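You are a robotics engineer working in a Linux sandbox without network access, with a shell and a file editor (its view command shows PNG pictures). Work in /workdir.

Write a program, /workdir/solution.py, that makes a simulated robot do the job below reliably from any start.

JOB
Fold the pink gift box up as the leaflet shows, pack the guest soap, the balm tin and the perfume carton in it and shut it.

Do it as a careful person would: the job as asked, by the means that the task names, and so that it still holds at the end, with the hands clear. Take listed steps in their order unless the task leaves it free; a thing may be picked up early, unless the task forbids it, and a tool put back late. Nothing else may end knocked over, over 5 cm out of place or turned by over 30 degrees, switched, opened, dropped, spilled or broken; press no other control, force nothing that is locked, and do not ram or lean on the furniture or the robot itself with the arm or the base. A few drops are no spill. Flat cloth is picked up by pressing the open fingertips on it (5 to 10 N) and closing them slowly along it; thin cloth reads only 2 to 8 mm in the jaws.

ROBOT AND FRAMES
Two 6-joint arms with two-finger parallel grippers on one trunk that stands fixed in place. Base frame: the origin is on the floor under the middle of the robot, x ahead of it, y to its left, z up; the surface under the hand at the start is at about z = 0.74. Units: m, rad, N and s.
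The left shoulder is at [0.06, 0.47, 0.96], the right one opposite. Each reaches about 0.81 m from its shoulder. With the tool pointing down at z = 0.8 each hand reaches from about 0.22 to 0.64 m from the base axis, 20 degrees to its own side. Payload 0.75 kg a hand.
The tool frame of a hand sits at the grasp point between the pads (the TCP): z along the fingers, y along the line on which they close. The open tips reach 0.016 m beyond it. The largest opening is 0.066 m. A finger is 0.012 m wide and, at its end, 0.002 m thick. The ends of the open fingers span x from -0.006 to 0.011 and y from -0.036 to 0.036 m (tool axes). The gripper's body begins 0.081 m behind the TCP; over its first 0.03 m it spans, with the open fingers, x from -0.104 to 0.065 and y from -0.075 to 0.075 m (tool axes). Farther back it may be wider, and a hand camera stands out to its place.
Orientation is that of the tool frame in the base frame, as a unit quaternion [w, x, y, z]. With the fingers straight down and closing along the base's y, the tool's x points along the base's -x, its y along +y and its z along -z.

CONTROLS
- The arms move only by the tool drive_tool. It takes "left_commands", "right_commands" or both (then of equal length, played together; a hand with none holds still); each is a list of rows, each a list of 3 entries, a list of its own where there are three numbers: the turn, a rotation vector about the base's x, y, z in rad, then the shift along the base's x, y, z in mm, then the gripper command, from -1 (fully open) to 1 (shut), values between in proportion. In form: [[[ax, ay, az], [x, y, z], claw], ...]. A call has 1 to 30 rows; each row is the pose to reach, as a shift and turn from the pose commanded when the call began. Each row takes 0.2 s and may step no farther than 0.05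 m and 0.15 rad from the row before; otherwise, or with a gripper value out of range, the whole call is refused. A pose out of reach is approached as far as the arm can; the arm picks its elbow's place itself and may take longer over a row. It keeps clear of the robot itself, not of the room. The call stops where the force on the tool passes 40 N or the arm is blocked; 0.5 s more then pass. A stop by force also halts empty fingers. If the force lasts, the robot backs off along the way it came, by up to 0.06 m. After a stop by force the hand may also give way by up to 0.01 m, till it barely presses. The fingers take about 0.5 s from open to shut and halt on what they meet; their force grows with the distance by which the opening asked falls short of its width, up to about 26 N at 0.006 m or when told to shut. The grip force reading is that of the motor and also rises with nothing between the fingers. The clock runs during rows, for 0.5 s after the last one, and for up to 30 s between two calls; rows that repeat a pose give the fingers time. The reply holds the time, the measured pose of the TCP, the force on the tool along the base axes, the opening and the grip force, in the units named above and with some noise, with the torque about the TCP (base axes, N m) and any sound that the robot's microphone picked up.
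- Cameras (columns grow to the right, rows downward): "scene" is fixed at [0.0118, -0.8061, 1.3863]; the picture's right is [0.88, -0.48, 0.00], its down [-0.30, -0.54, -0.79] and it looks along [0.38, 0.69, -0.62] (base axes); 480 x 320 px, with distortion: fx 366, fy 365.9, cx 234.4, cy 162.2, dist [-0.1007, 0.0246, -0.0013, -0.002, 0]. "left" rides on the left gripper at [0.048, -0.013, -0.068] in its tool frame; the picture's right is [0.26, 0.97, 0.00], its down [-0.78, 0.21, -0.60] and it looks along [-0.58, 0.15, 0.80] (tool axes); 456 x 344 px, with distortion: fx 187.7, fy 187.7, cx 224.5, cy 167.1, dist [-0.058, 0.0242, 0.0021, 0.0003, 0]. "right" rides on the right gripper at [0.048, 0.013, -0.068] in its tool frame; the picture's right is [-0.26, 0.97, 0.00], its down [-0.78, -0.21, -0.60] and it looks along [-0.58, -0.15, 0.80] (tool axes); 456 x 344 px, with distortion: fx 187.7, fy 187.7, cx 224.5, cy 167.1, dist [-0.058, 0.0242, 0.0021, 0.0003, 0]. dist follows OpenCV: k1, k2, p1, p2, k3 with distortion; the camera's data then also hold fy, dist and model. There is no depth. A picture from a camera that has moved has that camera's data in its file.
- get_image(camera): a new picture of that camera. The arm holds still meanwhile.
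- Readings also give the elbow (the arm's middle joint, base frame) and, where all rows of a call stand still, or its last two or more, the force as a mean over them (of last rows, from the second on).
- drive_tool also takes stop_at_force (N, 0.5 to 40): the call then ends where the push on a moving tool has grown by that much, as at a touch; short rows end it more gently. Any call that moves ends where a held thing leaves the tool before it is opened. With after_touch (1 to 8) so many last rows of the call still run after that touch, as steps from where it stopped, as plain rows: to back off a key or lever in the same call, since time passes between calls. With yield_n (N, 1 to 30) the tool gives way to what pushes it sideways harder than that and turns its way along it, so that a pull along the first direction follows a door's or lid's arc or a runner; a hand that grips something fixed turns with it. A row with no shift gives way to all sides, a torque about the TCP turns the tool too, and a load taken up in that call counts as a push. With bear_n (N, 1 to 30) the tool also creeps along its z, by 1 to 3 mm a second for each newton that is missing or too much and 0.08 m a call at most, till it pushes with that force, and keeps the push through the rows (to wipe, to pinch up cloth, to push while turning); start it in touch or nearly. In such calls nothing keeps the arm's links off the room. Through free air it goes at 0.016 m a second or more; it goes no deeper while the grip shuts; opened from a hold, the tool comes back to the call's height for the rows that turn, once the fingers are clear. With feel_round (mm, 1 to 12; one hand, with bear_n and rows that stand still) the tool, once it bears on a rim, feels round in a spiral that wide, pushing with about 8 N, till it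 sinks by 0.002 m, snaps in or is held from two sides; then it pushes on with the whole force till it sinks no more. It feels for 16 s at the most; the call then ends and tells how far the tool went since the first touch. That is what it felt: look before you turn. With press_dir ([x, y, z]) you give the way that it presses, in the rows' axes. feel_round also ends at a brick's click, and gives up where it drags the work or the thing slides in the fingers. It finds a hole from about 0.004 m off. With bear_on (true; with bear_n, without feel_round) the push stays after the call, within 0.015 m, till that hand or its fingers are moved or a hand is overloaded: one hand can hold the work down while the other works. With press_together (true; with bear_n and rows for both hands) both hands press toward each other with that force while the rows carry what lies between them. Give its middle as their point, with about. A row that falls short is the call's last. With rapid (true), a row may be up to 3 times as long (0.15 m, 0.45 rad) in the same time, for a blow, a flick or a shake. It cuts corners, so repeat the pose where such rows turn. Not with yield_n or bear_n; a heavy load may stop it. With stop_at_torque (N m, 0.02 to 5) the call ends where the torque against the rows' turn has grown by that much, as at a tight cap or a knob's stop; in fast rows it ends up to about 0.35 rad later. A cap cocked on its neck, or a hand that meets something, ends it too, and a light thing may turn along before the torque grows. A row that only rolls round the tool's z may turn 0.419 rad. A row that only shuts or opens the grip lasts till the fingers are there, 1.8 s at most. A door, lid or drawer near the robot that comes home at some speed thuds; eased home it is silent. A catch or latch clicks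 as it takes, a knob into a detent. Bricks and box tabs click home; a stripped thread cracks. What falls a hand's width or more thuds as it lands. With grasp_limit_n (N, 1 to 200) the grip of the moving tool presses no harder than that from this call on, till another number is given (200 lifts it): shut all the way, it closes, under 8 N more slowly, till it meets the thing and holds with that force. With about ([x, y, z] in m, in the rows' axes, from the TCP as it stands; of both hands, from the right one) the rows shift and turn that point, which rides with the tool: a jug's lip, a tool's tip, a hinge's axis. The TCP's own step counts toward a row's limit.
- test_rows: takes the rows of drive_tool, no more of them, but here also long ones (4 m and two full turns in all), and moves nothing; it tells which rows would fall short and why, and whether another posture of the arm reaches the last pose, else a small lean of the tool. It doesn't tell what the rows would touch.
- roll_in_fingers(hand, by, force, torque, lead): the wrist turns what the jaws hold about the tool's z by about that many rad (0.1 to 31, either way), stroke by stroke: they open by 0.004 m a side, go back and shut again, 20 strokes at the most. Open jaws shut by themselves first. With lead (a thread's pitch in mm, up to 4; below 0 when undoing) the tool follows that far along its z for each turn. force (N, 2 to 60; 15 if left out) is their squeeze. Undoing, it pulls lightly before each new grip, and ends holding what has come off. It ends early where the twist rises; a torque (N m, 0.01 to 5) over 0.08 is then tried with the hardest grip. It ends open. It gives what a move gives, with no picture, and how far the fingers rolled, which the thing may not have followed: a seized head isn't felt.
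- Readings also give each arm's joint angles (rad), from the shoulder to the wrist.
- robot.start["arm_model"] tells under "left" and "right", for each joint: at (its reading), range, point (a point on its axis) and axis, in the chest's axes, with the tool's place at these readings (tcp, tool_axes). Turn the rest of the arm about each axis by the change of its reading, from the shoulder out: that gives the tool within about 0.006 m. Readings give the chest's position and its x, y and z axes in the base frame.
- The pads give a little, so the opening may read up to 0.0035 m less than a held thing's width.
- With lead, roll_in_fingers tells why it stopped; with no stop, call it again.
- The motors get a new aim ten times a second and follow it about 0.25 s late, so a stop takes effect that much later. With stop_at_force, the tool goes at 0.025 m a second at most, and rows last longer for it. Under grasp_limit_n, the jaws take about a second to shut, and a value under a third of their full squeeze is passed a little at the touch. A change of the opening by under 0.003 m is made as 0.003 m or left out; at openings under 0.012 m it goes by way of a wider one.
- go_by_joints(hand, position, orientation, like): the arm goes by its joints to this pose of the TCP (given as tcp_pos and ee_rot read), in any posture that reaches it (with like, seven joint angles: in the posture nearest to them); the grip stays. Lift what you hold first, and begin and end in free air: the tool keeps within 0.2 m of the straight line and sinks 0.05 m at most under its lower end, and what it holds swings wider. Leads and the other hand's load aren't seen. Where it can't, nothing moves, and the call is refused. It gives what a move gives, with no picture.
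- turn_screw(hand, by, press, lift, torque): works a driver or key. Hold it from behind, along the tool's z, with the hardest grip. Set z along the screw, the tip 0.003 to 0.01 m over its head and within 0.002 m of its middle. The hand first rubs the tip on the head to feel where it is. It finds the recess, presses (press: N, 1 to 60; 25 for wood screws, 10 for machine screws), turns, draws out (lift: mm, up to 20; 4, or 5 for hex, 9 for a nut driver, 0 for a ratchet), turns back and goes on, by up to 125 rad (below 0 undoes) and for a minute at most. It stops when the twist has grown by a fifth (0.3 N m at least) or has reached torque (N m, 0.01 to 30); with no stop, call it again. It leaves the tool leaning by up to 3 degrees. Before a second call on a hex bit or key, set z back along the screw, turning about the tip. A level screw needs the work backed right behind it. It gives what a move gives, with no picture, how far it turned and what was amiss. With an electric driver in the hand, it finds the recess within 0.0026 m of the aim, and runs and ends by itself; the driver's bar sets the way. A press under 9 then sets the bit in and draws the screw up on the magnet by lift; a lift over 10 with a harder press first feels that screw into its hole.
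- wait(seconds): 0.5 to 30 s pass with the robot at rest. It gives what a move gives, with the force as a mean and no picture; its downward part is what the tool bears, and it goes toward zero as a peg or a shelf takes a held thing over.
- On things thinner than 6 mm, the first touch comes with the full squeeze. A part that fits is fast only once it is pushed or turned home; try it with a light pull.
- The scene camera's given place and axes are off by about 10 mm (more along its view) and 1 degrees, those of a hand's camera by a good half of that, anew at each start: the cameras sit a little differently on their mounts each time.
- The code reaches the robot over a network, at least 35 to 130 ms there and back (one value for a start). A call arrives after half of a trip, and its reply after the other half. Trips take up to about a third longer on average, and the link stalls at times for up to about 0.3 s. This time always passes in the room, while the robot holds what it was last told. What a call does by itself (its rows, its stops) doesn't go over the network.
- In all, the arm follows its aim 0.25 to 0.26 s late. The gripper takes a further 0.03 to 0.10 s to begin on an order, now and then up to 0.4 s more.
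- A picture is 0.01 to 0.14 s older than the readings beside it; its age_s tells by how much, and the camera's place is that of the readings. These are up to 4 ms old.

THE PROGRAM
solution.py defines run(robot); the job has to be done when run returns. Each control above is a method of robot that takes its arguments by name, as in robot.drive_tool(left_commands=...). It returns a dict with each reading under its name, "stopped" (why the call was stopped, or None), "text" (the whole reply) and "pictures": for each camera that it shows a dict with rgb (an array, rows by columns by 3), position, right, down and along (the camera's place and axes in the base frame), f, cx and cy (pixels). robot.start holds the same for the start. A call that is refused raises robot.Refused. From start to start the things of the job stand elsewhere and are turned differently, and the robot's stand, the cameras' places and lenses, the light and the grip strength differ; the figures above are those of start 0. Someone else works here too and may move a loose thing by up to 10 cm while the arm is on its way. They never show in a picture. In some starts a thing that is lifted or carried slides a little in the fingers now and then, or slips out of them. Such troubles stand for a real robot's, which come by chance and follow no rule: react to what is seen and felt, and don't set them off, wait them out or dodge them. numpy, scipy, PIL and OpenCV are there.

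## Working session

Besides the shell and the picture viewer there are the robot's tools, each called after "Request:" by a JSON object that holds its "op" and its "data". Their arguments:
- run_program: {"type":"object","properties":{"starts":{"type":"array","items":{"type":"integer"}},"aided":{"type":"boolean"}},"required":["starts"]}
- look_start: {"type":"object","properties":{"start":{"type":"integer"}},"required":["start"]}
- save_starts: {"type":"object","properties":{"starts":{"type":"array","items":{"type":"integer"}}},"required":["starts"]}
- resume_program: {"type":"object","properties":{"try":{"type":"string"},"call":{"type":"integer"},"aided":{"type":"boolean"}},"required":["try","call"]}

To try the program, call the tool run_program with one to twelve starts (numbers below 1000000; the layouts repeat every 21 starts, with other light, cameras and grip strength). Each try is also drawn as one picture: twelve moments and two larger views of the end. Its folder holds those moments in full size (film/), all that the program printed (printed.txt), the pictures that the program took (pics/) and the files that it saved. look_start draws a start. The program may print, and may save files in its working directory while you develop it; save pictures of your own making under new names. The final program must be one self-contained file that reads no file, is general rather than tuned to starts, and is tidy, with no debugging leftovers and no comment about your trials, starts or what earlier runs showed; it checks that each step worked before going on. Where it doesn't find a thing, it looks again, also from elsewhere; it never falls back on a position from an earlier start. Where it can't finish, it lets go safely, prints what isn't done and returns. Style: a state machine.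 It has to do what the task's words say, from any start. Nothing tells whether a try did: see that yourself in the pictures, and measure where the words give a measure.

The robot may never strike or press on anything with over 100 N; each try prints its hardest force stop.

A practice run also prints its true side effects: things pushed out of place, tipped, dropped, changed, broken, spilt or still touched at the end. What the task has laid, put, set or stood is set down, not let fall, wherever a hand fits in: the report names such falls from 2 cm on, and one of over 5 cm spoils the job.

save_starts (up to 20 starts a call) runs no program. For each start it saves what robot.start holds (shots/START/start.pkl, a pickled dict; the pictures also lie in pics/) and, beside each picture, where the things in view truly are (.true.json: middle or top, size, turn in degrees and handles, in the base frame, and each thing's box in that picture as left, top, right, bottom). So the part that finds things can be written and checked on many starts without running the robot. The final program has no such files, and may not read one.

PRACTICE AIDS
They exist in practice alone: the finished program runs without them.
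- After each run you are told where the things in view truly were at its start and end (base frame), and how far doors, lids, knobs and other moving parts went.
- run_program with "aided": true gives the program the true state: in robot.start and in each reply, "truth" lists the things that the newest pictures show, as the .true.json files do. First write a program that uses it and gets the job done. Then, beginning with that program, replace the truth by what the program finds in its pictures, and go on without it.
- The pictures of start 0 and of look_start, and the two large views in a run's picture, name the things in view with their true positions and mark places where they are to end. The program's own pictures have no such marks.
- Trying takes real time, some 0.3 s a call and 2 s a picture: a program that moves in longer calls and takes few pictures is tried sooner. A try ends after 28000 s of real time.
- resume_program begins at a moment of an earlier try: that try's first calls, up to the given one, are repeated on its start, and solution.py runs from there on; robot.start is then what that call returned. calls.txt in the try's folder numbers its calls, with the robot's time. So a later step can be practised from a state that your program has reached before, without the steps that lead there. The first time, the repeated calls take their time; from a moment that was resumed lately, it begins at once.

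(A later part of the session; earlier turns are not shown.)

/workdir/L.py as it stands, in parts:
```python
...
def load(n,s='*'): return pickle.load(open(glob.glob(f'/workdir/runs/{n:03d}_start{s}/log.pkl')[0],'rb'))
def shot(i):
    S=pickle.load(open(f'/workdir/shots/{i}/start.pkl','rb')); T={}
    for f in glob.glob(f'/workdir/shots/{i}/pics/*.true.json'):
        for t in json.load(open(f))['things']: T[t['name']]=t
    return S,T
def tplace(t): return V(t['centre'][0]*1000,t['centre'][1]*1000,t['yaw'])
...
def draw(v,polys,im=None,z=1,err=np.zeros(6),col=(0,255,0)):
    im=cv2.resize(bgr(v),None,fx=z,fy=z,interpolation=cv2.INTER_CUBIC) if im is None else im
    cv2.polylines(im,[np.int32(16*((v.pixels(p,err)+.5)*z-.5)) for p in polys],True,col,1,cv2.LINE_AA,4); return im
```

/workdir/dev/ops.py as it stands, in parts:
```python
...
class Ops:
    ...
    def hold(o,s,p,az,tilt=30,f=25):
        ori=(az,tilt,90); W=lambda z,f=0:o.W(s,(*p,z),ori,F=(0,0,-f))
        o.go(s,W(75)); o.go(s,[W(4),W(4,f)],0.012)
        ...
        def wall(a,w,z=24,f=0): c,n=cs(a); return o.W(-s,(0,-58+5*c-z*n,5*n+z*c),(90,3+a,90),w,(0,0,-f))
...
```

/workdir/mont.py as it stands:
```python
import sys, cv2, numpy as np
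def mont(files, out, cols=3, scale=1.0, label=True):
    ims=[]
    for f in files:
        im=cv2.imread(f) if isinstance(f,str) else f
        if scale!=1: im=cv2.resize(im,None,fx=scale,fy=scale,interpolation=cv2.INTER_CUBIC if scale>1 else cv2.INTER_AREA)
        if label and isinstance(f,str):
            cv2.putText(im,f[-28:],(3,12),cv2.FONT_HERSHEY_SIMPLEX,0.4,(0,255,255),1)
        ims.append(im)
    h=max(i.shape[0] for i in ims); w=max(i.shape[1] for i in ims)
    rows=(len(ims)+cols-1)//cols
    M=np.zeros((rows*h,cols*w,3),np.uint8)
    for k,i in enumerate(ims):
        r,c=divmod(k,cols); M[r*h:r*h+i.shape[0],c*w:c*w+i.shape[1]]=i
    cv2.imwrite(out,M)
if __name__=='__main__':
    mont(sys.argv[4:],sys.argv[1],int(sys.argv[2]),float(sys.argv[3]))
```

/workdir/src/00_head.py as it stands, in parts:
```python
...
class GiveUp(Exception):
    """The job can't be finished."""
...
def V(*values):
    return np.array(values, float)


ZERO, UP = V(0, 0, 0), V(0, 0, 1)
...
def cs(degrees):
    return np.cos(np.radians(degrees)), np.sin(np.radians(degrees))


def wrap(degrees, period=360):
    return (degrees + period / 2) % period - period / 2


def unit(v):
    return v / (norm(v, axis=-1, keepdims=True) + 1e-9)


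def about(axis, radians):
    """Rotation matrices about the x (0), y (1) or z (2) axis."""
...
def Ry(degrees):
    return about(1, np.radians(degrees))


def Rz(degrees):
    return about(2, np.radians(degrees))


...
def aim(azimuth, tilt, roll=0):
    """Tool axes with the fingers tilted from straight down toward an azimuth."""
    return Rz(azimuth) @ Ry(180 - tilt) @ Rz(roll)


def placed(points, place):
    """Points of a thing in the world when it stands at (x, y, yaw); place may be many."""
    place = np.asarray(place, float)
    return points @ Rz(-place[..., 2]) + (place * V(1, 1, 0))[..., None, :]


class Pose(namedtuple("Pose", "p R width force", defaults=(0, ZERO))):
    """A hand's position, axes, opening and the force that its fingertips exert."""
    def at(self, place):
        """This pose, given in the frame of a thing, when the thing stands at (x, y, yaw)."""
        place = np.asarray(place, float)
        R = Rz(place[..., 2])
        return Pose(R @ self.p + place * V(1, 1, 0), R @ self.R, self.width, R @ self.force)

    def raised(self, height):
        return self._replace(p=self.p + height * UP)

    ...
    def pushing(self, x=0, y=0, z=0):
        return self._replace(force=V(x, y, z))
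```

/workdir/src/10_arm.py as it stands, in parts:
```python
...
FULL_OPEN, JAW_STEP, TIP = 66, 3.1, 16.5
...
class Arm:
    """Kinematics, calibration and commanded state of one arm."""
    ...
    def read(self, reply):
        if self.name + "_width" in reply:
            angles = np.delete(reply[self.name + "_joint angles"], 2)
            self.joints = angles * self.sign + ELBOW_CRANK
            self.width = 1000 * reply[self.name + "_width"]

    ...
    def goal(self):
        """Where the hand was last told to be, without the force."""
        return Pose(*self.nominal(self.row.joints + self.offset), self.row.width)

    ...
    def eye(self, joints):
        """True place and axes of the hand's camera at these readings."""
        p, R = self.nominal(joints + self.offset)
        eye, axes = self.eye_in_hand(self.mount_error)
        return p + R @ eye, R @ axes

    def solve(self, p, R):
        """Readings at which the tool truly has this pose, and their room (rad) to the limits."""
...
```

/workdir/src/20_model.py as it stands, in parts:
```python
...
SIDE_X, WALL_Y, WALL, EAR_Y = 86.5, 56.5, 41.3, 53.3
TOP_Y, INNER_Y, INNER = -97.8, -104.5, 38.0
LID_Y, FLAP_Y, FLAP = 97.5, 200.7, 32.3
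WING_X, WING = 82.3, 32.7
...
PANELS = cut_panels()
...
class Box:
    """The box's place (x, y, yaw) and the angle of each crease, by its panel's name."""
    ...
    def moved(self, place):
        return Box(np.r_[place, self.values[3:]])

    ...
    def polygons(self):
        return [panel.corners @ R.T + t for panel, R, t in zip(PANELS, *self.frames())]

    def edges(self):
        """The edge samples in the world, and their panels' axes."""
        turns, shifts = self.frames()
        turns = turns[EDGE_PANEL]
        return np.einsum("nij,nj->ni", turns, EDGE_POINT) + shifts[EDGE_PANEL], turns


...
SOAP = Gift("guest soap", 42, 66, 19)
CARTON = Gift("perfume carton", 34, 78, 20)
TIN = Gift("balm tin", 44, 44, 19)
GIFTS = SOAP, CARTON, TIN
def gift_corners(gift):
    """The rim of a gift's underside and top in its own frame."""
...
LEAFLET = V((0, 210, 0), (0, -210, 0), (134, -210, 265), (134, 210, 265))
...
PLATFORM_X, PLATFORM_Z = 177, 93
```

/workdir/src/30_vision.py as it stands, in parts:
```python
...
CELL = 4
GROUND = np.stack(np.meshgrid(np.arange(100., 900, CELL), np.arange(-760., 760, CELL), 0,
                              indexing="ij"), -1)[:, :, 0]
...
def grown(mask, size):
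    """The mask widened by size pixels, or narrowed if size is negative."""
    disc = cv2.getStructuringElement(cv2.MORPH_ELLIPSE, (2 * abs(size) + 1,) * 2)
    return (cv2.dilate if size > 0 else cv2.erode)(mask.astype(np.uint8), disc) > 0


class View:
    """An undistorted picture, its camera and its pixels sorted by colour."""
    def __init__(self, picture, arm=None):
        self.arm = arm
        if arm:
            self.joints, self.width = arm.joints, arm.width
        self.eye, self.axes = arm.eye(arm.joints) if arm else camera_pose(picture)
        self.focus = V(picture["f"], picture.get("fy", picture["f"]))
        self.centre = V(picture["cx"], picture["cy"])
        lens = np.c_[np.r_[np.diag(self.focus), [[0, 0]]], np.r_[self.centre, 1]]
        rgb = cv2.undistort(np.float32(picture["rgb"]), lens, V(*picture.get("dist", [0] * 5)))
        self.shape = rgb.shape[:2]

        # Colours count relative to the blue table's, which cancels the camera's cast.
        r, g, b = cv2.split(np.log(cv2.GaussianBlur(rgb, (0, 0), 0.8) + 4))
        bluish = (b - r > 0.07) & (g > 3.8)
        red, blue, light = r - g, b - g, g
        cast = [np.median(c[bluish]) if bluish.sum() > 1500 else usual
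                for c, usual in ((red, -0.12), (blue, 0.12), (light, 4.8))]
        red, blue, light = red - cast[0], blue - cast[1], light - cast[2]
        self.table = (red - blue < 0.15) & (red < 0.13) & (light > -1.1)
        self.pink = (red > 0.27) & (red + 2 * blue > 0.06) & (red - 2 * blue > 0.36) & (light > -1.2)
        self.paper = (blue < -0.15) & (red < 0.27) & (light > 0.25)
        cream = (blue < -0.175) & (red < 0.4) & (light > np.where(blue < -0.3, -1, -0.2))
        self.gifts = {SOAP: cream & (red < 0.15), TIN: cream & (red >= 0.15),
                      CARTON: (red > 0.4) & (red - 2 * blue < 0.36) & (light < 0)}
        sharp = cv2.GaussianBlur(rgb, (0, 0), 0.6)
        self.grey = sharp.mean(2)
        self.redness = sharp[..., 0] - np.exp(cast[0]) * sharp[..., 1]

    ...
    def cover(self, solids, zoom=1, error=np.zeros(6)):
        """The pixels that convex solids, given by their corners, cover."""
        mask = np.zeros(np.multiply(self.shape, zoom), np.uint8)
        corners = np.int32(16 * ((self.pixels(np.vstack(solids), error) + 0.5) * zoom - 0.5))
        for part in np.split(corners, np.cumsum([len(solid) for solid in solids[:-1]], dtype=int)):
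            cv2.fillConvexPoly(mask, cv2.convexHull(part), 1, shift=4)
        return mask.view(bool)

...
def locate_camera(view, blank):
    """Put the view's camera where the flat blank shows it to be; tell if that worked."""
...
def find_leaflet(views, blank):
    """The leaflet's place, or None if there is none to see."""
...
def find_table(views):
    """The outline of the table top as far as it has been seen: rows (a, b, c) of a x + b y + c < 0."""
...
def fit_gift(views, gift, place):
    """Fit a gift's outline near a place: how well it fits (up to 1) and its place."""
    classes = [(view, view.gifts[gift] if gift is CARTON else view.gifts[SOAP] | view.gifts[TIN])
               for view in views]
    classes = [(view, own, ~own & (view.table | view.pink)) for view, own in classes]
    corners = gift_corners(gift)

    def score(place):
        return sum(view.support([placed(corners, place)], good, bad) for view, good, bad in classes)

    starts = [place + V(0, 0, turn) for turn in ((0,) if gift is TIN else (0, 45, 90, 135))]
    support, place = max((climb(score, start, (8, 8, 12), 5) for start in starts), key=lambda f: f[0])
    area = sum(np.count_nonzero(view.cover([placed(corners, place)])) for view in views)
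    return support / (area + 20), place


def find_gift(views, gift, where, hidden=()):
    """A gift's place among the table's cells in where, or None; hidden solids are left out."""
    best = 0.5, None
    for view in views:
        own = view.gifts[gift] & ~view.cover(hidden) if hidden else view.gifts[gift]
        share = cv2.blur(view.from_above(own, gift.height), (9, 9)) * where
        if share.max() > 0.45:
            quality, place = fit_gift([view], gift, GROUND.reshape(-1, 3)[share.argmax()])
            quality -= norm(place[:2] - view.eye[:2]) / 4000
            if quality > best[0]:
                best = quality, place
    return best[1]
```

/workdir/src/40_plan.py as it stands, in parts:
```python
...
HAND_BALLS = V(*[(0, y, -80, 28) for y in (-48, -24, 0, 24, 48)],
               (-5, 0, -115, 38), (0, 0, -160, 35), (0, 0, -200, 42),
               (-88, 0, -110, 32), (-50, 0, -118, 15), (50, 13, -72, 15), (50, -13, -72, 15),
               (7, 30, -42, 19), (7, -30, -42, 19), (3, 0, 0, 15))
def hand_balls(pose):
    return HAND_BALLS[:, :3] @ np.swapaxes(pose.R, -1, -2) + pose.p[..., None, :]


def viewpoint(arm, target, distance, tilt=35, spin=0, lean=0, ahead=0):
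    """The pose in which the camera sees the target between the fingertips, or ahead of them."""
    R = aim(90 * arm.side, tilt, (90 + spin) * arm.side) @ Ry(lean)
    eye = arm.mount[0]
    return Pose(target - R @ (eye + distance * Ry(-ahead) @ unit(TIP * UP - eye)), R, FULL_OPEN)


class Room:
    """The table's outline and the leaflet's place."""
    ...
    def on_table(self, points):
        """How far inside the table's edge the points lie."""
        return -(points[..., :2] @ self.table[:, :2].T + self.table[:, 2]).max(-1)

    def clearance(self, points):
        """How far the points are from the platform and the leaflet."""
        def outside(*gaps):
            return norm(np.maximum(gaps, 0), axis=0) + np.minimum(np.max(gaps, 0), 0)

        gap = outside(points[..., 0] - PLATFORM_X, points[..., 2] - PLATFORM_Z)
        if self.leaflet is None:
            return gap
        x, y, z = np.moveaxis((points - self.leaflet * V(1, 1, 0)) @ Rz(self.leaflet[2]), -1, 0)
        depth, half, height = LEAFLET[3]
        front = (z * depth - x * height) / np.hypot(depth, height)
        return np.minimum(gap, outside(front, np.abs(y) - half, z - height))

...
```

View /workdir/view/a.png

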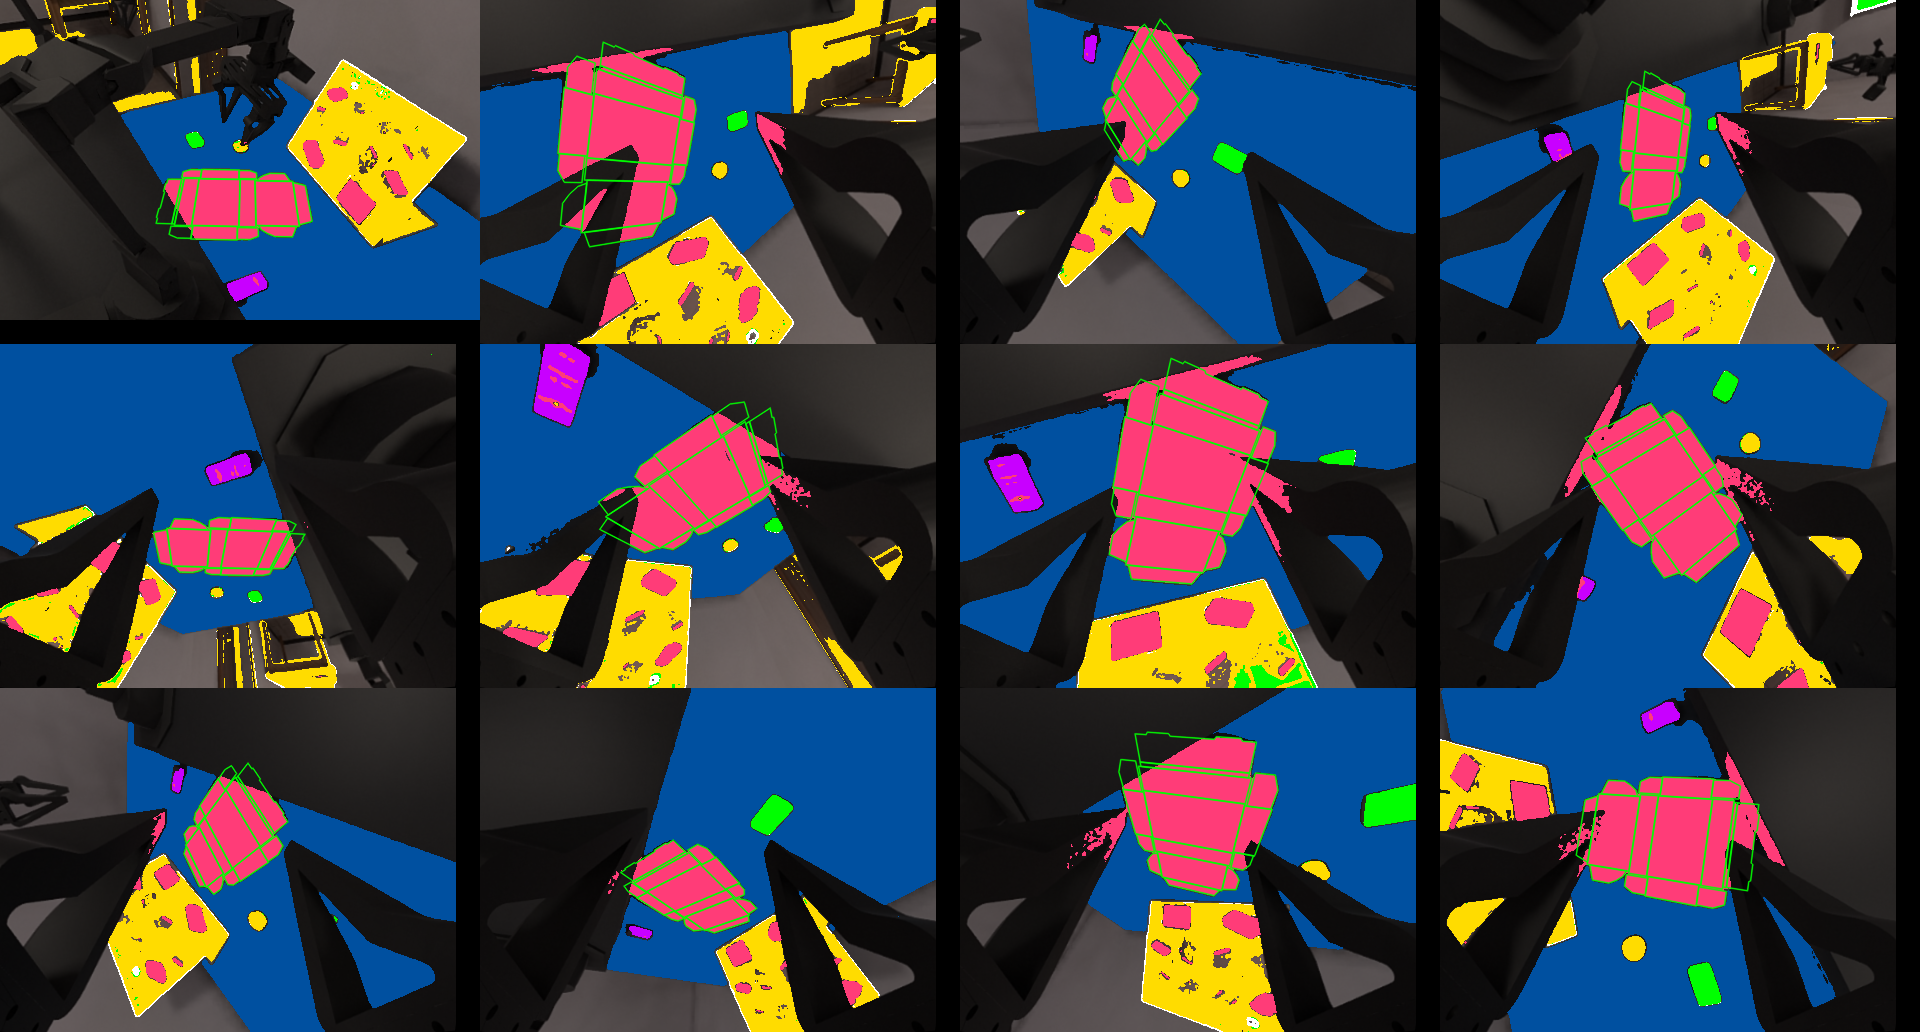

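```bash
cd /workdir && python - <<'E'
p='src/30_vision.py'; s=open(p).read()
s=s.replace("self.pink = (red > 0.27) & (red + 2 * blue > 0.06) & (red - 2 * blue > 0.36) & (light > -1.2)","self.pink = ((red > 0.27 - 0.15 * np.minimum(light, 0)) & (light > -0.8)\n                     & (red + 2 * blue > 0.06) & (red - 2 * blue > 0.36))")
open(p,'w').write(s)
E
cat > rooms.py <<'E'
from L import *
ims=[];out={}
for i in range(21):
    S,T=shot(i); b=Box(tplace(T['pink gift box'])); vs=[]
    for c in('left','right','scene'):
        v=View(S['pictures'][c],Arm(c,S) if c!='scene' else None); v.d=S['pictures'][c]; e,A=v.eye,v.axes
        if locate_camera(v,b): vs.append(v)
        elif c=='scene': v.eye,v.axes=e,A; vs.append(v)
    R=Room(find_table(vs),find_leaflet(vs,b)); G=[find_gift(vs,g,R.on_table(GROUND)>0,[placed(LEAFLET,R.leaflet)]) for g in GIFTS]
    print(i,len(vs),R.leaflet.round(),[None if p is None or g.name not in T else wrap(p-tplace(T[g.name]),180).round().astype(int).tolist()[:3 if g is not TIN else 2] for g,p in zip(GIFTS,G)])
    out[i]=(R.table,R.leaflet,b.place,[tplace(T[g.name]) for g in GIFTS])
    c=cv2.findContours(np.uint8(R.on_table(GROUND)>0),0,2)[0][0]; c=cv2.convexHull(c)[:,0]
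    ims.append(draw(v,[placed(LEAFLET,R.leaflet),GROUND[c[:,1],c[:,0]]]))
mont(ims,'view/a.png',5,0.7); pickle.dump(out,open('rooms.pkl','wb'))
E
python rooms.py
```

```text
0 2 [ 580. -302.   -8.] [None, [2, 0, -1], [2, 77]]
1 1 [ 624. -128.   13.] [[1, 1, 0], None, [23, 34]]
2 3 [626. -44.  -8.] [[-3, -2, 2], [2, -1, 0], [18, 38]]
3 3 [734.  -6. -20.] [[2, 0, 2], [-2, -1, -1], [72, -53]]
4 2 [628. -24.   0.] [[2, -2, -2], [-2, 0, 0], [2, -2]]
5 2 [684. -12.  10.] [[1, -1, -4], [-2, 0, 0], [0, 0]]
6 2 [ 616. -136.   -3.] [None, [3, -2, 2], [60, 4]]
7 2 [652.  22.   2.] [None, [-3, 1, 2], [-17, -20]]
8 3 [738.  56.  36.] [[2, 0, 1], [1, -1, 5], [1, 0]]
9 3 [742. 106.   4.] [[2, -1, 0], [0, -2, 5], [2, 0]]
10 3 [640. 114.  14.] [[1, 0, 1], [3, 0, 0], [0, -1]]
11 2 [688.  58.  27.] [[2, 1, 1], None, [3, 0]]
12 2 [ 532. -222.  -24.] [[1, 0, 2], [4, 0, 0], [0, 2]]
13 3 [ 696. -138.  -10.] [[1, -1, -1], [2, 0, 1], [-3, -1]]
14 2 [620.  76.  41.] [[-1, 0, 1], None, [0, -1]]
15 3 [678. -64.  -3.] [[2, -2, -3], [-1, -2, -1], [82, 75]]
16 3 [710.  42.  -3.] [[0, 0, 0], [1, 1, 0], [0, 0]]
17 3 [708.  -8. -13.] [[2, 0, -1], [-2, 1, -5], [5, 0]]
18 3 [688. 106.  -2.] [[0, 0, 1], [-2, -1, 0], [74, -32]]
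19 2 [750. -56.  -4.] [None, [-2, 1, 1], [1, 1]]
20 2 [718.  -8.  -8.] [[-1, -1, 1], [2, -1, -1], [-2, 2]]
```

View /workdir/view/a.png

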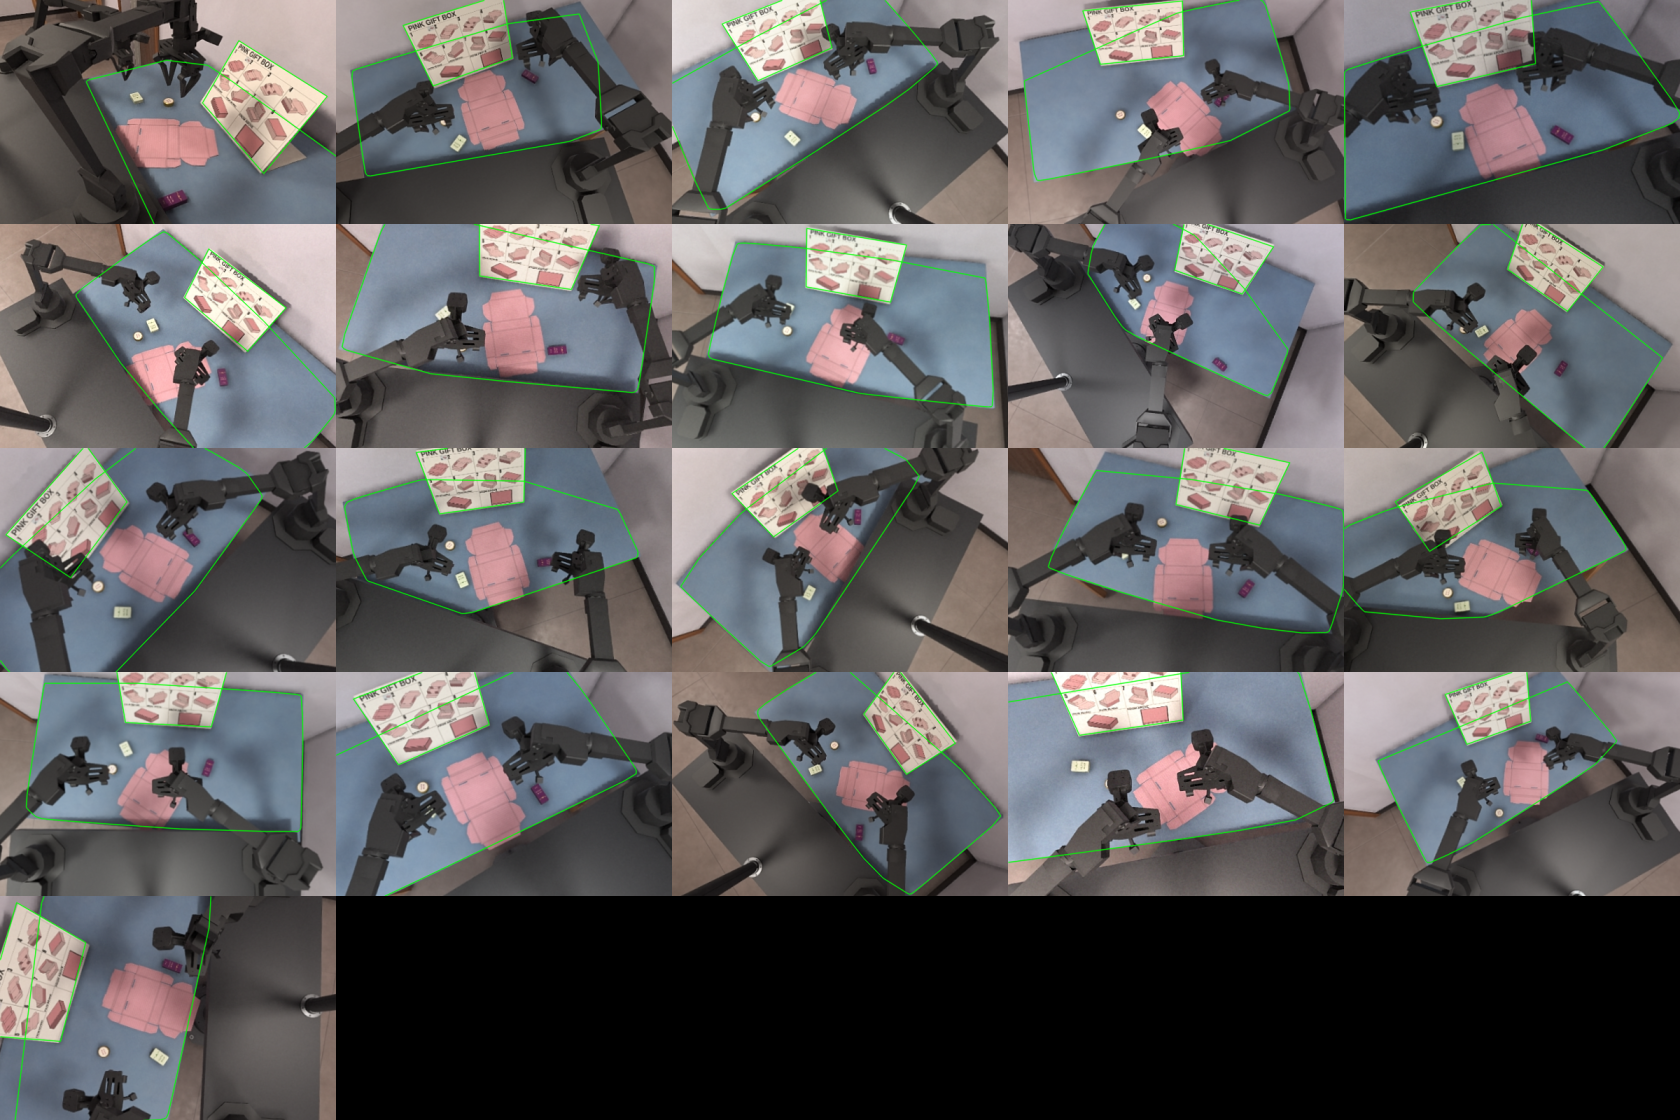

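```bash
cd /workdir && python - <<'E'
p='src/30_vision.py'; s=open(p).read()
i=s.index('def find_gift(')
s=s[:i]+'''def find_gift(views, gift, room):
    """The place of the blob on the table that is most like the gift, or None."""
    best = 0.35, None
    for view in views:
        count, labels, stats, middles = cv2.connectedComponentsWithStats(np.uint8(view.blobs[gift]))
        own = np.bincount(labels[view.gifts[gift]], minlength=count)
        for area, share, middle in zip(stats[1:, 4], own[1:], middles[1:]):
            ray = view.axes @ np.r_[(middle - view.centre) / view.focus, 1]
            if area < 60 or share < 0.4 * area or unit(ray)[2] > -0.25:
                continue
            place = view.eye + ray * (gift.height / 2 - view.eye[2]) / ray[2]
            size = np.count_nonzero(view.cover([placed(gift_corners(gift), place)]))
            if room.on_table(place) > -20 and 0.5 * size < area < 1.6 * size:
                quality, place = fit_gift([view], gift, place)
                quality -= norm(place[:2] - view.eye[:2]) / 4000
                if quality > best[0]:
                    best = quality, place
    return best[1]


'''
s=s.replace('''    classes = [(view, view.gifts[gift] if gift is CARTON else view.gifts[SOAP] | view.gifts[TIN])
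               for view in views]
    classes = [(view, own, ~own & (view.table | view.pink)) for view, own in classes]
''','''    classes = [(view, view.blobs[gift], ~view.blobs[gift] & (view.table | view.pink))
               for view in views]
''')
s=s.replace('''        sharp = cv2.Gauss''','''        self.blobs = {gift: grown(grown(own if gift is CARTON else cream, 2), -2)
                      for gift, own in self.gifts.items()}
        sharp = cv2.Gauss''')
open(p,'w').write(s)
s=open('rooms.py').read().replace("R.on_table(GROUND)>0,[placed(LEAFLET,R.leaflet)]","R").replace("wrap(p-tplace(T[g.name]),180)","wrap(p-tplace(T[g.name]),V(1e4,1e4,180))").replace("print(i,len(vs),R.leaflet.round(),","print(i,")
open('rooms.py','w').write(s)
E
python rooms.py
```

```text
0 [[2, 4, -3], [1, 0, 0], [2, 2]]
1 [[1, 1, -2], [1, 0, 1], None]
2 [[-3, -2, 2], [3, -1, -1], [-1, 0]]
3 [[2, -1, -6], [-2, 0, 0], [2, -1]]
4 [[1, -1, 0], [-1, 0, 0], [2, -2]]
5 [[1, -2, -3], [-2, 0, 0], [1, 1]]
6 [[0, -5, -2], [1, 0, 2], [2, 0]]
7 [None, [-2, 1, 0], [-198, -560]]
8 [[1, 0, 1], [2, -1, 3], [1, 0]]
9 [[2, -1, 1], [-2, -2, 4], [2, 1]]
10 [[1, 0, -1], [3, 0, 0], [1, -1]]
11 [[1, 1, 0], [3, 0, 1], [3, 0]]
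12 [[1, 0, 1], [4, 1, 1], [0, 2]]
13 [[1, -1, 0], [1, 1, 1], [-3, -1]]
14 [[-1, 0, 0], None, [-1, -1]]
15 [[0, -3, 1], [-2, -1, 0], [257, -455]]
16 [[0, 0, 0], [1, 1, 0], [0, 0]]
17 [[2, 0, -1], [1, 0, -1], [3, 1]]
18 [[1, -1, 0], [-1, -2, 4], [258, -306]]
19 [None, [-1, 1, 1], [3, 1]]
20 [[-1, 0, 0], [1, 0, 1], [-2, 2]]
```

```bash
cd /workdir && python - <<'E'
p='src/30_vision.py'; s=open(p).read()
s=s.replace("room.on_table(place) > -20 and 0.5","room.free(place) > 0 and 0.5")
s=s.replace('''                quality -= norm(place[:2] - view.eye[:2]) / 4000
''','''                mask = view.cover([placed(gift_corners(gift), place)])
                around = (view.table | view.pink)[grown(mask, 4) & ~grown(mask, 2)]
                quality -= (1 - around.mean()) / 2 + norm(place[:2] - view.eye[:2]) / 4000
''')
open(p,'w').write(s)
p='src/40_plan.py'; s=open(p).read()
s=s[:s.index('    def clearance(')]+'''    def off_leaflet(self, points):
        if self.leaflet is None:
            return np.full(points.shape[:-1], np.inf)
        x, y, z = np.moveaxis((points - self.leaflet * V(1, 1, 0)) @ Rz(self.leaflet[2]), -1, 0)
        depth, half, height = LEAFLET[3]
        return beyond((z * depth - x * height) / np.hypot(depth, height), np.abs(y) - half, z - height)

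    def free(self, points):
        """How far the spots under the points are from the table's edge and the leaflet."""
        return np.minimum(self.on_table(points), self.off_leaflet(points * V(1, 1, 0)))

    def margin(self, arm, pose):
        """The room (mm) that a hand has in a pose; a joint near its limit counts as little room."""
        joints, room = arm.solve(pose.p, pose.R)
        balls = hand_balls(pose)
        gaps = np.minimum(off_platform(balls), self.off_leaflet(balls)) - HAND_BALLS[:, 3]
        return np.minimum(gaps.min(-1), np.minimum(200 * room + 8, 130 * (joints[..., 4] - 0.15)))


'''
s=s.replace('''def viewpoint(''','''def beyond(*gaps):
    """The distance from a solid, given the distances beyond its faces; below 0 inside."""
    return norm(np.maximum(gaps, 0), axis=0) + np.minimum(np.max(gaps, 0), 0)


def off_platform(points):
    return beyond(points[..., 0] - PLATFORM_X, points[..., 2] - PLATFORM_Z)


def viewpoint(''')
open(p,'w').write(s)
E
cat > src/45_poses.py <<'E'
# ---------------------------------------------------------------- hand poses in the box frame

LEADING, TRAILING = 1, -1


def touch(arm, point, azimuth, tilt, width=0, force=ZERO, finger=0, roll=90, lean=0):
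    """The pose that has a fingertip (or the middle between the two) at a point."""
    R = aim(azimuth, tilt, roll * arm.side) @ Ry(lean)
    tip = V(2.5 - 5 * np.sign(lean), arm.side * finger * (width / 2 + 1), TIP)
    return Pose(V(*point) - R @ tip, R, width, V(*force))


class Leaf(namedtuple("Leaf", "name hinge azimuth depth hold hold_tilt width lean")):
    """A panel that lies flat: the hand comes along the azimuth, over its edge to its hinge,
    while the other hand's fingertips pin the card down at the spot hold."""

    def point(self, out, up):
        return V(*self.hinge, up) - out * V(*cs(self.azimuth), 0)

    def pin(self, arm):
        return touch(arm, (*self.hold, 4), self.azimuth + 180, self.hold_tilt)

    def lever(self, arm, inset, tilt, width):
        """The leading tip stands inside the hinge, the trailing one beyond the edge."""
        return touch(arm, self.point(-inset, 3), self.azimuth, tilt, width, ZERO, LEADING,
                     lean=self.lean)

    def wedge(self, arm, out, up, push_in=0, push_up=0, tilt=42):
        force = V(*cs(self.azimuth), 0) * push_in + push_up * UP
        return touch(arm, self.point(out, up), self.azimuth, tilt, self.width, force, TRAILING,
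                     lean=0.6 * self.lean)

    def under(self, arm, angle, radius, force, tilt):
        """The trailing tip pushes on the underside of the panel, raised by an angle."""
        c, s = cs(angle)
        return self.wedge(arm, radius * c + 2 * s, 1.5 + radius * s - 2 * c, force * s, force * c, tilt)


def side_leaf(end):
    return Leaf(("side", end), (SIDE_X * end, 0), 90 + 90 * end, WALL, (-42 * end, 0), 36, 60, 0)


def wing_leaf(end, lean=0):
    return Leaf(("wing", end), (WING_X * end, 152), 90 + 90 * end, WING, (-24 * end, 116), 38, 40, lean)


INNER_LEAF = Leaf("inner", (0, INNER_Y), 90, INNER, None, None, 50, 0)
TOP_LEAF = Leaf("top", (0, TOP_Y), 90, 44.7, (0, -70), 44, 50, 0)
FLAP_LEAF = Leaf("flap", (0, FLAP_Y), -90, FLAP, (0, 120), 40, 40, 0)


def side_point(end, angle, up, y):
    """A point on a side wall that stands at an angle."""
    c, s = cs(angle)
    return V(end * (SIDE_X + up * c), y, 1.5 + up * s)


def side_grip(arm, end, angle):
    return touch(arm, side_point(end, angle, 22, 20), 90 + 90 * end, 6 if angle < 80 else 2)


def ear_grip(arm, end, way, angle, side_angle=80):
    """The fingers pinch the front (way -1) or back (way 1) ear, turned in by an angle."""
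    (c, s), (side_c, side_s) = cs(angle), cs(side_angle)
    point = side_point(end, side_angle, 22, way * (EAR_Y + 41 * c))
    return touch(arm, point + 41 * s * V(-end * side_s, 0, side_c), 90 + 90 * end,
                 min(90 - side_angle, 12), roll=arm.side * end * way * (90 - angle))


def brace(arm, end, width, height=4, force=0):
    """One tip stands on the floor of the box; the other finger draws a side wall upright."""
    R = Ry(-6 * end) @ aim(-90, 27)
    tip = V(5, -np.sign(R[0, 1]) * end * (width / 2 + 1), TIP)
    return Pose(V(44 * end, 14, height) - R @ tip, R, width, -force * UP)


def nip(arm, angle, width=0, up=32, force=0, bend=76):
    """The fingers pinch the standing inner wall while the front wall is raised by an angle."""
    (c, s), (c2, s2) = cs(angle), cs(angle + bend)
    point = -40, -WALL_Y - WALL * c - up * c2, 1.5 + WALL * s + up * s2
    return touch(arm, point, 90, 90 - 0.8 * angle - bend, width, force * V(0, s, c))


def before_front(arm, y, z, tilt=50):
    return touch(arm, (0, y, z), 90, tilt, 64, ZERO, TRAILING)


def front_push(arm, angle, force):
    c, s = cs(angle)
    pose = before_front(arm, -WALL_Y - 29 * c - 2.5 * s, 1.5 + 29 * s - 2.5 * c,
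                        np.interp(angle, (20, 80), (50, 58)))
    return pose.pushing(0, force * s, force * c)


def span(arm, trailing, leading):
    """The pose that has the two tips at two points that lie along the box's y."""
    _, y, z = leading - trailing
    tilt = max(np.degrees(np.arctan2(z, arm.side * y)), 0)
    return touch(arm, trailing, 90 * arm.side, tilt, np.hypot(y, z) - 2, ZERO, TRAILING)


def front_roll(arm, dip, height, gap=0, out=24):
    """One tip holds the front wall up; the other lies on the inner wall, which dips by an angle."""
    (c, s), (top_c, top_s) = cs(dip), cs(min(dip, 0))
    return span(arm, V(0, -59, height), V(0, -WALL_Y + 6.7 * top_c + out * c + (2 + gap) * s,
                                          42.8 - 6.7 * top_s - out * s + (2 + gap) * c))


def front_grip(arm, tip=0):
    """The fingers pinch the finished front wall, with the box tipped forward by an angle."""
    c, s = cs(tip)
    return touch(arm, (0, -58 + 5 * c - 24 * s, 5 * s + 24 * c), 90, 3 + tip)


def lid_point(back, lid, out, off=2.5):
    """A point off the lid's outer face, and the direction into that face."""
    (c, s), (c2, s2) = cs(back), cs(back + lid)
    normal = V(0, -s2, c2)
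    return V(0, WALL_Y + 41 * c + out * c2, 1.5 + 41 * s + out * s2) - off * normal, normal


def behind_lid(arm, y, z):
    return touch(arm, (0, y, z), -90, 50)


def lid_push(arm, back, lid, out, tilt, width=0, force=0):
    point, (_, y, z) = lid_point(back, lid, out)
    return touch(arm, point, -90, tilt, width, force * V(0, y, max(z, 0)), LEADING)


def straddle(arm, lid, x=0, out=56):
    """One tip holds the back wall up; the other lies on the lid."""
    return span(arm, V(x, 59.5, np.interp(lid, (65, 90), (32, 20))),
                lid_point(90, lid, out)[0] + V(x, 0, 0))


def rim_hold(arm, y=-41, z=48):
    """The flat of the fingers lies on top of the front wall."""
    return touch(arm, (0, y, z), 90, 68, 30, roll=0)


def before_flap(arm, y, z):
    return touch(arm, (0, y, z), 90, 60)


def flap_push(arm, lid, flap, force=0, off=2.5):
    c, s = cs(90 + lid + flap)
    normal = V(0, -s, c)
    point = lid_point(90, lid, FLAP_Y - LID_Y, 0)[0] + 19 * V(0, c, s) - off * normal
    return before_flap(arm, *point[1:]).pushing(*force * normal)


E
cat > t.py <<'E'
from L import *
S,T=shot(0); r,l=Arm('right',S),Arm('left',S); O={r:l,l:r}
def leafk(a,f): return [(a,f.lever(a,14,-23,56)),(a,f.lever(a,6,3,56).raised(60)),(a,f.wedge(a,f.depth+8,0)),(a,f.wedge(a,-.6*f.depth,15,tilt=25)),(O[a],f.pin(O[a]))]
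def sides(k):
    out=[]
    for a in(r,l):
        e=a.side*k; out+=leafk(a,side_leaf(e))+[(a,ear_grip(a,e,w,b)) for w in(-1,1) for b in(0,40,80,120,160)]
        if e<0: out.append((a,side_grip(a,e,70)))
    return out
def wings(k,lean):
    out=[]
    for a in(r,l):
        e=a.side*k; out+=leafk(a,wing_leaf(e,lean))
        if e<0: out.append((a,side_grip(a,e,90)))
    return out
def front(): return leafk(r,TOP_LEAF)+[(r,nip(r,38)),(r,nip(r,0)),(l,touch(l,(25,36,4),-90,44)),(l,brace(l,1,60)),(l,brace(l,1,60,75)),(l,brace(l,-1,60)),(r,before_front(r,-150,45)),(r,front_roll(r,-22,30,10,20)),(l,side_grip(l,-1,70))]
def lid(): return leafk(l,FLAP_LEAF)+[(r,front_grip(r).raised(50)),(l,behind_lid(l,250,50)),(l,lid_push(l,20,0,56,55)),(l,lid_push(l,90,8,56,60,62)),(l,straddle(l,90)),(r,rim_hold(r,-80,53)),(r,rim_hold(r,z=75)),(r,before_flap(r,-95,80)),(l,side_grip(l,-1,70)),(l,touch(l,(0,0,60),-90,5)),(r,touch(r,(46,0,60),90,5))]
def best(K,yaws,R):
    P=np.array(list(product(range(230,500,10),range(-200,201,20),yaws)),float); M=np.array([R.margin(a,p.at(P)) for a,p in K]); m=M.min(0); i=m.argmax(); return P[i],m[i].round(),np.argsort(M[:,i])[:4],(m>18).sum()
R=Room()
print('A-',best(sides(1),range(-120,-55,10),R)); print('A+',best(sides(-1),range(60,125,10),R))
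for lean in(0,-12,-25): print('C-',lean,best(wings(1,lean),range(-120,-55,10),R))
print('C+',best(wings(-1,0),range(60,125,10),R)); print('B',best(front(),range(-40,41,10),R)); print('B2',best(lid(),range(-40,41,10),R))
for K,P in((sides(1),(335,0,-90)),(front(),(370,-20,0)),(lid(),(393,-105,3))): print([int(R.margin(a,p.at(P))) for a,p in K])
E
python t.py
```

```text
A- (array([400.,   0., -90.]), np.float64(35.0), array([ 5, 20, 15,  0]), np.int64(69))
A+ (array([400.,   0.,  90.]), np.float64(35.0), array([10, 26, 16,  0]), np.int64(69))
C- 0 (array([250.,   0., -90.]), np.float64(34.0), array([ 0,  5, 10,  9]), np.int64(18))
C- -12 (array([270.,   0., -90.]), np.float64(45.0), array([0, 5, 2, 7]), np.int64(66))
C- -25 (array([330.,   0., -90.]), np.float64(37.0), array([0, 5, 7, 2]), np.int64(91))
C+ (array([490.,   0.,  90.]), np.float64(45.0), array([10,  4,  9,  3]), np.int64(125))
B (array([400.,   0.,   0.]), np.float64(46.0), array([13,  0,  4, 10]), np.int64(99))
B2 (array([390., -20., -10.]), np.float64(37.0), array([14, 10, 13,  4]), np.int64(25))
[67, 99, 53, 50, 36, 22, 18, 30, 64, 73, 93, 88, 93, 90, 75, 67, 99, 53, 50, 36, 22, 18, 30, 64, 73, 93, 88, 93, 90, 75, 86]
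[71, 99, 62, 54, 45, 98, 59, 53, 64, 81, 51, 79, 78, 17]
[51, 106, 55, 55, 54, 106, 74, 69, 63, 47, 68, 84, 115, 7, -56, 99]
```

```bash
cd /workdir && cat >> src/45_poses.py <<'E'
# Where each gift is to lie in the box, turned as the hand needs it.
BERTH = {SOAP: V(-47, 3, 0), TIN: V(3, 3, 50), CARTON: V(49, 3, 0)}


def gift_grip(turn, lean, cant=0):
    """A grip across a gift's width, in its own frame, leaning about the jaws' line or canted."""
    R = aim(turn, lean) @ about(0, np.radians(cant))
    return Pose((7 + 0.15 * abs(cant)) * UP - R @ V(2.5, 0, TIP - 3), R)


def berth_grip(arm):
    return gift_grip(90 * arm.side, 15)


E
cat > src/47_stages.py <<'E'
# ---------------------------------------------------------------- where the work is done

# The hands work on what faces them, so the box is turned between the stages of the job.
Stage = namedtuple("Stage", "box poses lean")


def facing(arm, yaw):
    """Which end of the box (the sign of its x) points toward an arm."""
    return arm.side if wrap(yaw) < 0 else -arm.side


def leaf_poses(arm, other, leaf):
    return [(arm, leaf.lever(arm, 14, -23, 56)), (arm, leaf.lever(arm, 6, 3, 56).raised(60)),
            (arm, leaf.wedge(arm, leaf.depth + 10, 0)), (other, leaf.pin(other)),
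            (arm, leaf.wedge(arm, -0.6 * leaf.depth, 15, tilt=25))]


def end_poses(arms, yaw, lean):
    """The telling poses for the sides and ears or, given a lean of the hands, for the wings."""
    poses = []
    for arm, other in (arms, arms[::-1]):
        end = facing(arm, yaw)
        poses += leaf_poses(arm, other, side_leaf(end) if lean is None else wing_leaf(end, lean))
        if lean is None:
            poses += [(arm, ear_grip(arm, end, way, angle)) for way in (1, -1) for angle in (0, 160)]
        if end < 0:
            poses.append((arm, side_grip(arm, end, 70 if lean is None else 88)))
    return poses


def front_poses(right, left):
    return leaf_poses(right, left, TOP_LEAF) + [
        (right, nip(right, 38)), (right, before_front(right, -135, 10)),
        (right, front_roll(right, -22, 30, 10, 20)), (left, side_grip(left, -1, 70)),
        (left, brace(left, 1, 60, 75)), (left, brace(left, -1, 60))]


def lid_poses(right, left):
    return leaf_poses(left, right, FLAP_LEAF) + [
        (right, front_grip(right).raised(50)), (right, rim_hold(right, -80, 53)),
        (right, before_flap(right, -95, 80)), (left, behind_lid(left, 235, 12)),
        (left, straddle(left, 90)), (left, side_grip(left, -1, 88))] + [
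        (arm, berth_grip(arm).at(BERTH[gift]).raised(55))
        for arm, gift in ((left, SOAP), (left, TIN), (right, CARTON))]


def plan_stage(room, box, choices):
    """The best place for the box among the choices (yaw, poses, lean, handicap)."""
    corners = np.vstack(box.moved(ZERO).polygons())
    best = -np.inf, None
    for yaw, poses, lean, handicap in choices:
        places = V(*product(range(260, 500, 10), range(-120, 121, 15), range(yaw - 28, yaw + 29, 7)))
        feet = np.vstack([corners[:4]] + [pose.p for _, pose in poses if pose.p[2] < 45])
        margins = [room.margin(arm, pose.at(places)) for arm, pose in poses]
        margins += [room.off_leaflet(placed(corners, places)).min(1),
                    room.on_table(placed(feet, places)).min(1) + 10,
                    off_platform(placed(corners, places)).min(1) + 35]
        score = (np.minimum(np.min(margins, 0), 30) - 0.15 * np.abs(places[:, 2] - yaw) - handicap
                 - 0.01 * norm(places[:, :2] - box.place[:2], axis=1))
        if score.max() > best[0]:
            best = score.max(), Stage(box.moved(places[score.argmax()]), poses, lean)
    if best[0] < -15:
        raise GiveUp("there is no room to work on the box")
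    return best[1]


def plan_stages(room, arms, blank):
    """Where the box is to lie for its sides, its front, its wings and its lid."""
    sides = plan_stage(room, blank, [
        (yaw, end_poses(arms, yaw, None), 0, 0.2 * abs(wrap(yaw - blank.place[2])) - 15)
        for yaw in (-90, 90)])
    box = Box(sides.box.values)
    for name in product(("side", "front ear", "back ear"), (1, -1)):
        box[name] = 70
    front = plan_stage(room, box, [(0, front_poses(*arms), 0, 0)])
    box = Box(front.box.values)
    for name in ("front", "top", "inner"):
        box[name] = 90
    wings = plan_stage(room, box, [(yaw, end_poses(arms, yaw, lean), lean, handicap)
                                   for yaw, lean, handicap in ((-90, -12, 0), (-90, -25, 3), (90, 0, 6))])
    return [sides, front, wings, plan_stage(room, box, [(0, lid_poses(*arms), 0, 0)])]


def route(room, box, goal):
    """Places that lead the box to a goal and keep it off the leaflet and on the table."""
    change = np.r_[goal[:2] - box.place[:2], wrap(goal[2] - box.place[2])]
    count = 2 + int(max(norm(change[:2]) / 20, abs(change[2]) / 8))
    points, floor = box.moved(ZERO).edges()[0][::5], PANELS[0].corners
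    detours = V(*product(range(-60, 61, 10), range(-60, 61, 10), [0]))
    places = []
    for t in np.arange(1, count) / count:
        tries = box.place + change * t + detours
        gap = np.minimum(room.off_leaflet(placed(points, tries)).min(1),
                         room.on_table(placed(floor, tries)).min(1) + 25)
        places.append(tries[np.argmax(2 * np.minimum(gap, min(25, 100 * t)) - norm(detours, axis=1))])
    return places + [box.place + change]


def swept(room, box, stage):
    """Points that the box and the low parts of the hands cover on the way to a stage and in it."""
    points = placed(box.moved(ZERO).edges()[0][::3], [box.place] + route(room, box, stage.box.place))
    balls = np.array([hand_balls(pose.at(stage.box.place)) for _, pose in stage.poses])
    rims = balls[:, :, None] + HAND_BALLS[:, 3, None, None] * Rz(np.arange(0, 360, 45))[..., 0]
    low = rims[balls[..., 2] - HAND_BALLS[:, 3] < 28]
    return np.vstack([points.reshape(-1, 3), low.reshape(-1, 3)])[:, :2]


E
cat > t.py <<'E'
from L import *
S,T=shot(0); arms=Arm('right',S),Arm('left',S); D=pickle.load(open('rooms.pkl','rb')); ims=[]
for i,(t,lf,pl,G) in D.items():
    R=Room(t,lf); t0=time.time(); st=plan_stages(R,arms,Box(pl))
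    print(i,pl,*[(s.box.place.astype(int).tolist(),s.lean,int(min(R.margin(a,p.at(s.box.place)) for a,p in s.poses))) for s in st],round(time.time()-t0,1))
    im=np.zeros(GROUND.shape,np.uint8); im[R.free(GROUND)>0]=(120,80,40); im[GROUND[...,0]<177]//=2
    for b,s,c in zip([Box(pl)]+[s1.box.moved(s0.box.place) for s0,s1 in zip(st,st[1:])],st,((200,200,255),(0,255,0),(0,255,255),(255,0,255))):
        P=np.int32((swept(R,b,s)-GROUND[0,0,:2])/CELL); im[P[:,0].clip(0),P[:,1]]=c
    for g,p in zip(GIFTS,G): cv2.fillConvexPoly(im,cv2.convexHull(np.int32((placed(gift_corners(g),p)[:,1::-1]-GROUND[0,0,1::-1])/CELL)),(0,0,255))
    im=im[::-1,::-1].copy(); cv2.putText(im,str(i),(3,14),0,.5,(0,255,0),2); ims.append(im)
mont(ims,'view/a.png',4)
E
python t.py
```

```text
0 [ 307. -200. -121.] ([390, 15, -90], 0, 29) ([390, 15, 0], 0, 36) ([290, 0, -90], -12, 33) ([380, 0, 0], 0, 33) 0.6
1 [ 377. -181.  -81.] ([330, -60, -90], 0, 22) ([390, -45, 0], 0, 34) ([290, 0, -90], -12, 33) ([390, -45, 0], 0, 50) 0.5
2 [441.   3. 124.] ([410, 0, 90], 0, 32) ([410, 0, 0], 0, 40) ([290, 0, -90], -12, 33) ([400, -15, 0], 0, 34) 0.5
3 [411. -49. 107.] ([410, 0, 90], 0, 32) ([410, 0, 0], 0, 40) ([340, 0, -90], -25, 31) ([400, -15, 0], 0, 34) 0.5
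4 [335. -20. -82.] ([330, -15, -90], 0, 22) ([390, -15, 0], 0, 36) ([290, 0, -90], -12, 33) ([390, -15, 0], 0, 38) 0.5
5 [ 309.  -66. -108.] ([400, 0, -90], 0, 34) ([400, 0, 0], 0, 45) ([290, 0, -90], -12, 33) ([400, -15, 0], 0, 34) 0.5
6 [ 341. -109.  -76.] ([330, -60, -90], 0, 22) ([390, -45, 0], 0, 34) ([290, 0, -90], -12, 33) ([390, -45, 0], 0, 50) 0.5
7 [ 358.   -3. -103.] ([390, -15, -90], 0, 29) ([390, -15, 0], 0, 36) ([290, 0, -90], -12, 33) ([390, -15, 0], 0, 38) 0.5
8 [401.  -5. -50.] ([410, 0, -90], 0, 32) ([410, 0, 0], 0, 40) ([460, 30, 90], 0, 37) ([400, -15, 0], 0, 34) 0.5
9 [409. -14. -93.] ([410, 0, -90], 0, 32) ([410, 0, 0], 0, 40) ([340, 0, -90], -25, 31) ([400, -15, 0], 0, 34) 0.4
10 [381.  38. -75.] ([390, -15, -90], 0, 29) ([390, -15, 0], 0, 36) ([290, 0, -90], -12, 33) ([390, -15, 0], 0, 38) 0.5
11 [ 414. -120.  -56.] ([410, 0, -90], 0, 32) ([410, 0, 0], 0, 40) ([290, 15, -97], -12, 34) ([400, -15, 0], 0, 34) 0.5
12 [ 299. -116. -103.] ([330, -15, -90], 0, 22) ([390, -15, 0], 0, 36) ([290, 0, -90], -12, 33) ([390, -15, 0], 0, 38) 0.5
13 [314.  -8. -85.] ([400, 0, -90], 0, 34) ([400, 0, 0], 0, 45) ([340, 0, -90], -25, 31) ([400, -15, 0], 0, 34) 0.5
14 [419. -63. 161.] ([410, 0, 90], 0, 28) ([390, -30, 0], 0, 36) ([300, -30, -90], -25, 29) ([370, -15, 0], 0, 31) 0.5
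15 [ 321.   21. -122.] ([400, 0, -90], 0, 34) ([400, 0, 0], 0, 45) ([290, 0, -90], -12, 33) ([400, -15, 0], 0, 34) 0.5
16 [460.  15.  86.] ([410, 0, 90], 0, 32) ([410, 0, 0], 0, 40) ([340, 0, -90], -25, 31) ([400, -15, 0], 0, 34) 0.5
17 [ 455.  -96. -146.] ([410, 0, -90], 0, 32) ([410, 0, 0], 0, 40) ([340, 0, -90], -25, 31) ([400, -15, 0], 0, 34) 0.5
18 [ 410.  -23. -156.] ([410, 0, -90], 0, 32) ([410, 0, 0], 0, 40) ([340, 0, -90], -25, 31) ([400, -15, 0], 0, 34) 0.5
19 [ 416.  -70. -120.] ([410, 0, -90], 0, 32) ([410, 0, 0], 0, 40) ([450, 0, 90], 0, 37) ([400, -15, 0], 0, 34) 0.5
20 [437.   1.  76.] ([410, 0, 90], 0, 32) ([410, 0, 0], 0, 40) ([340, 0, -90], -25, 31) ([400, -15, 0], 0, 34) 0.5
```

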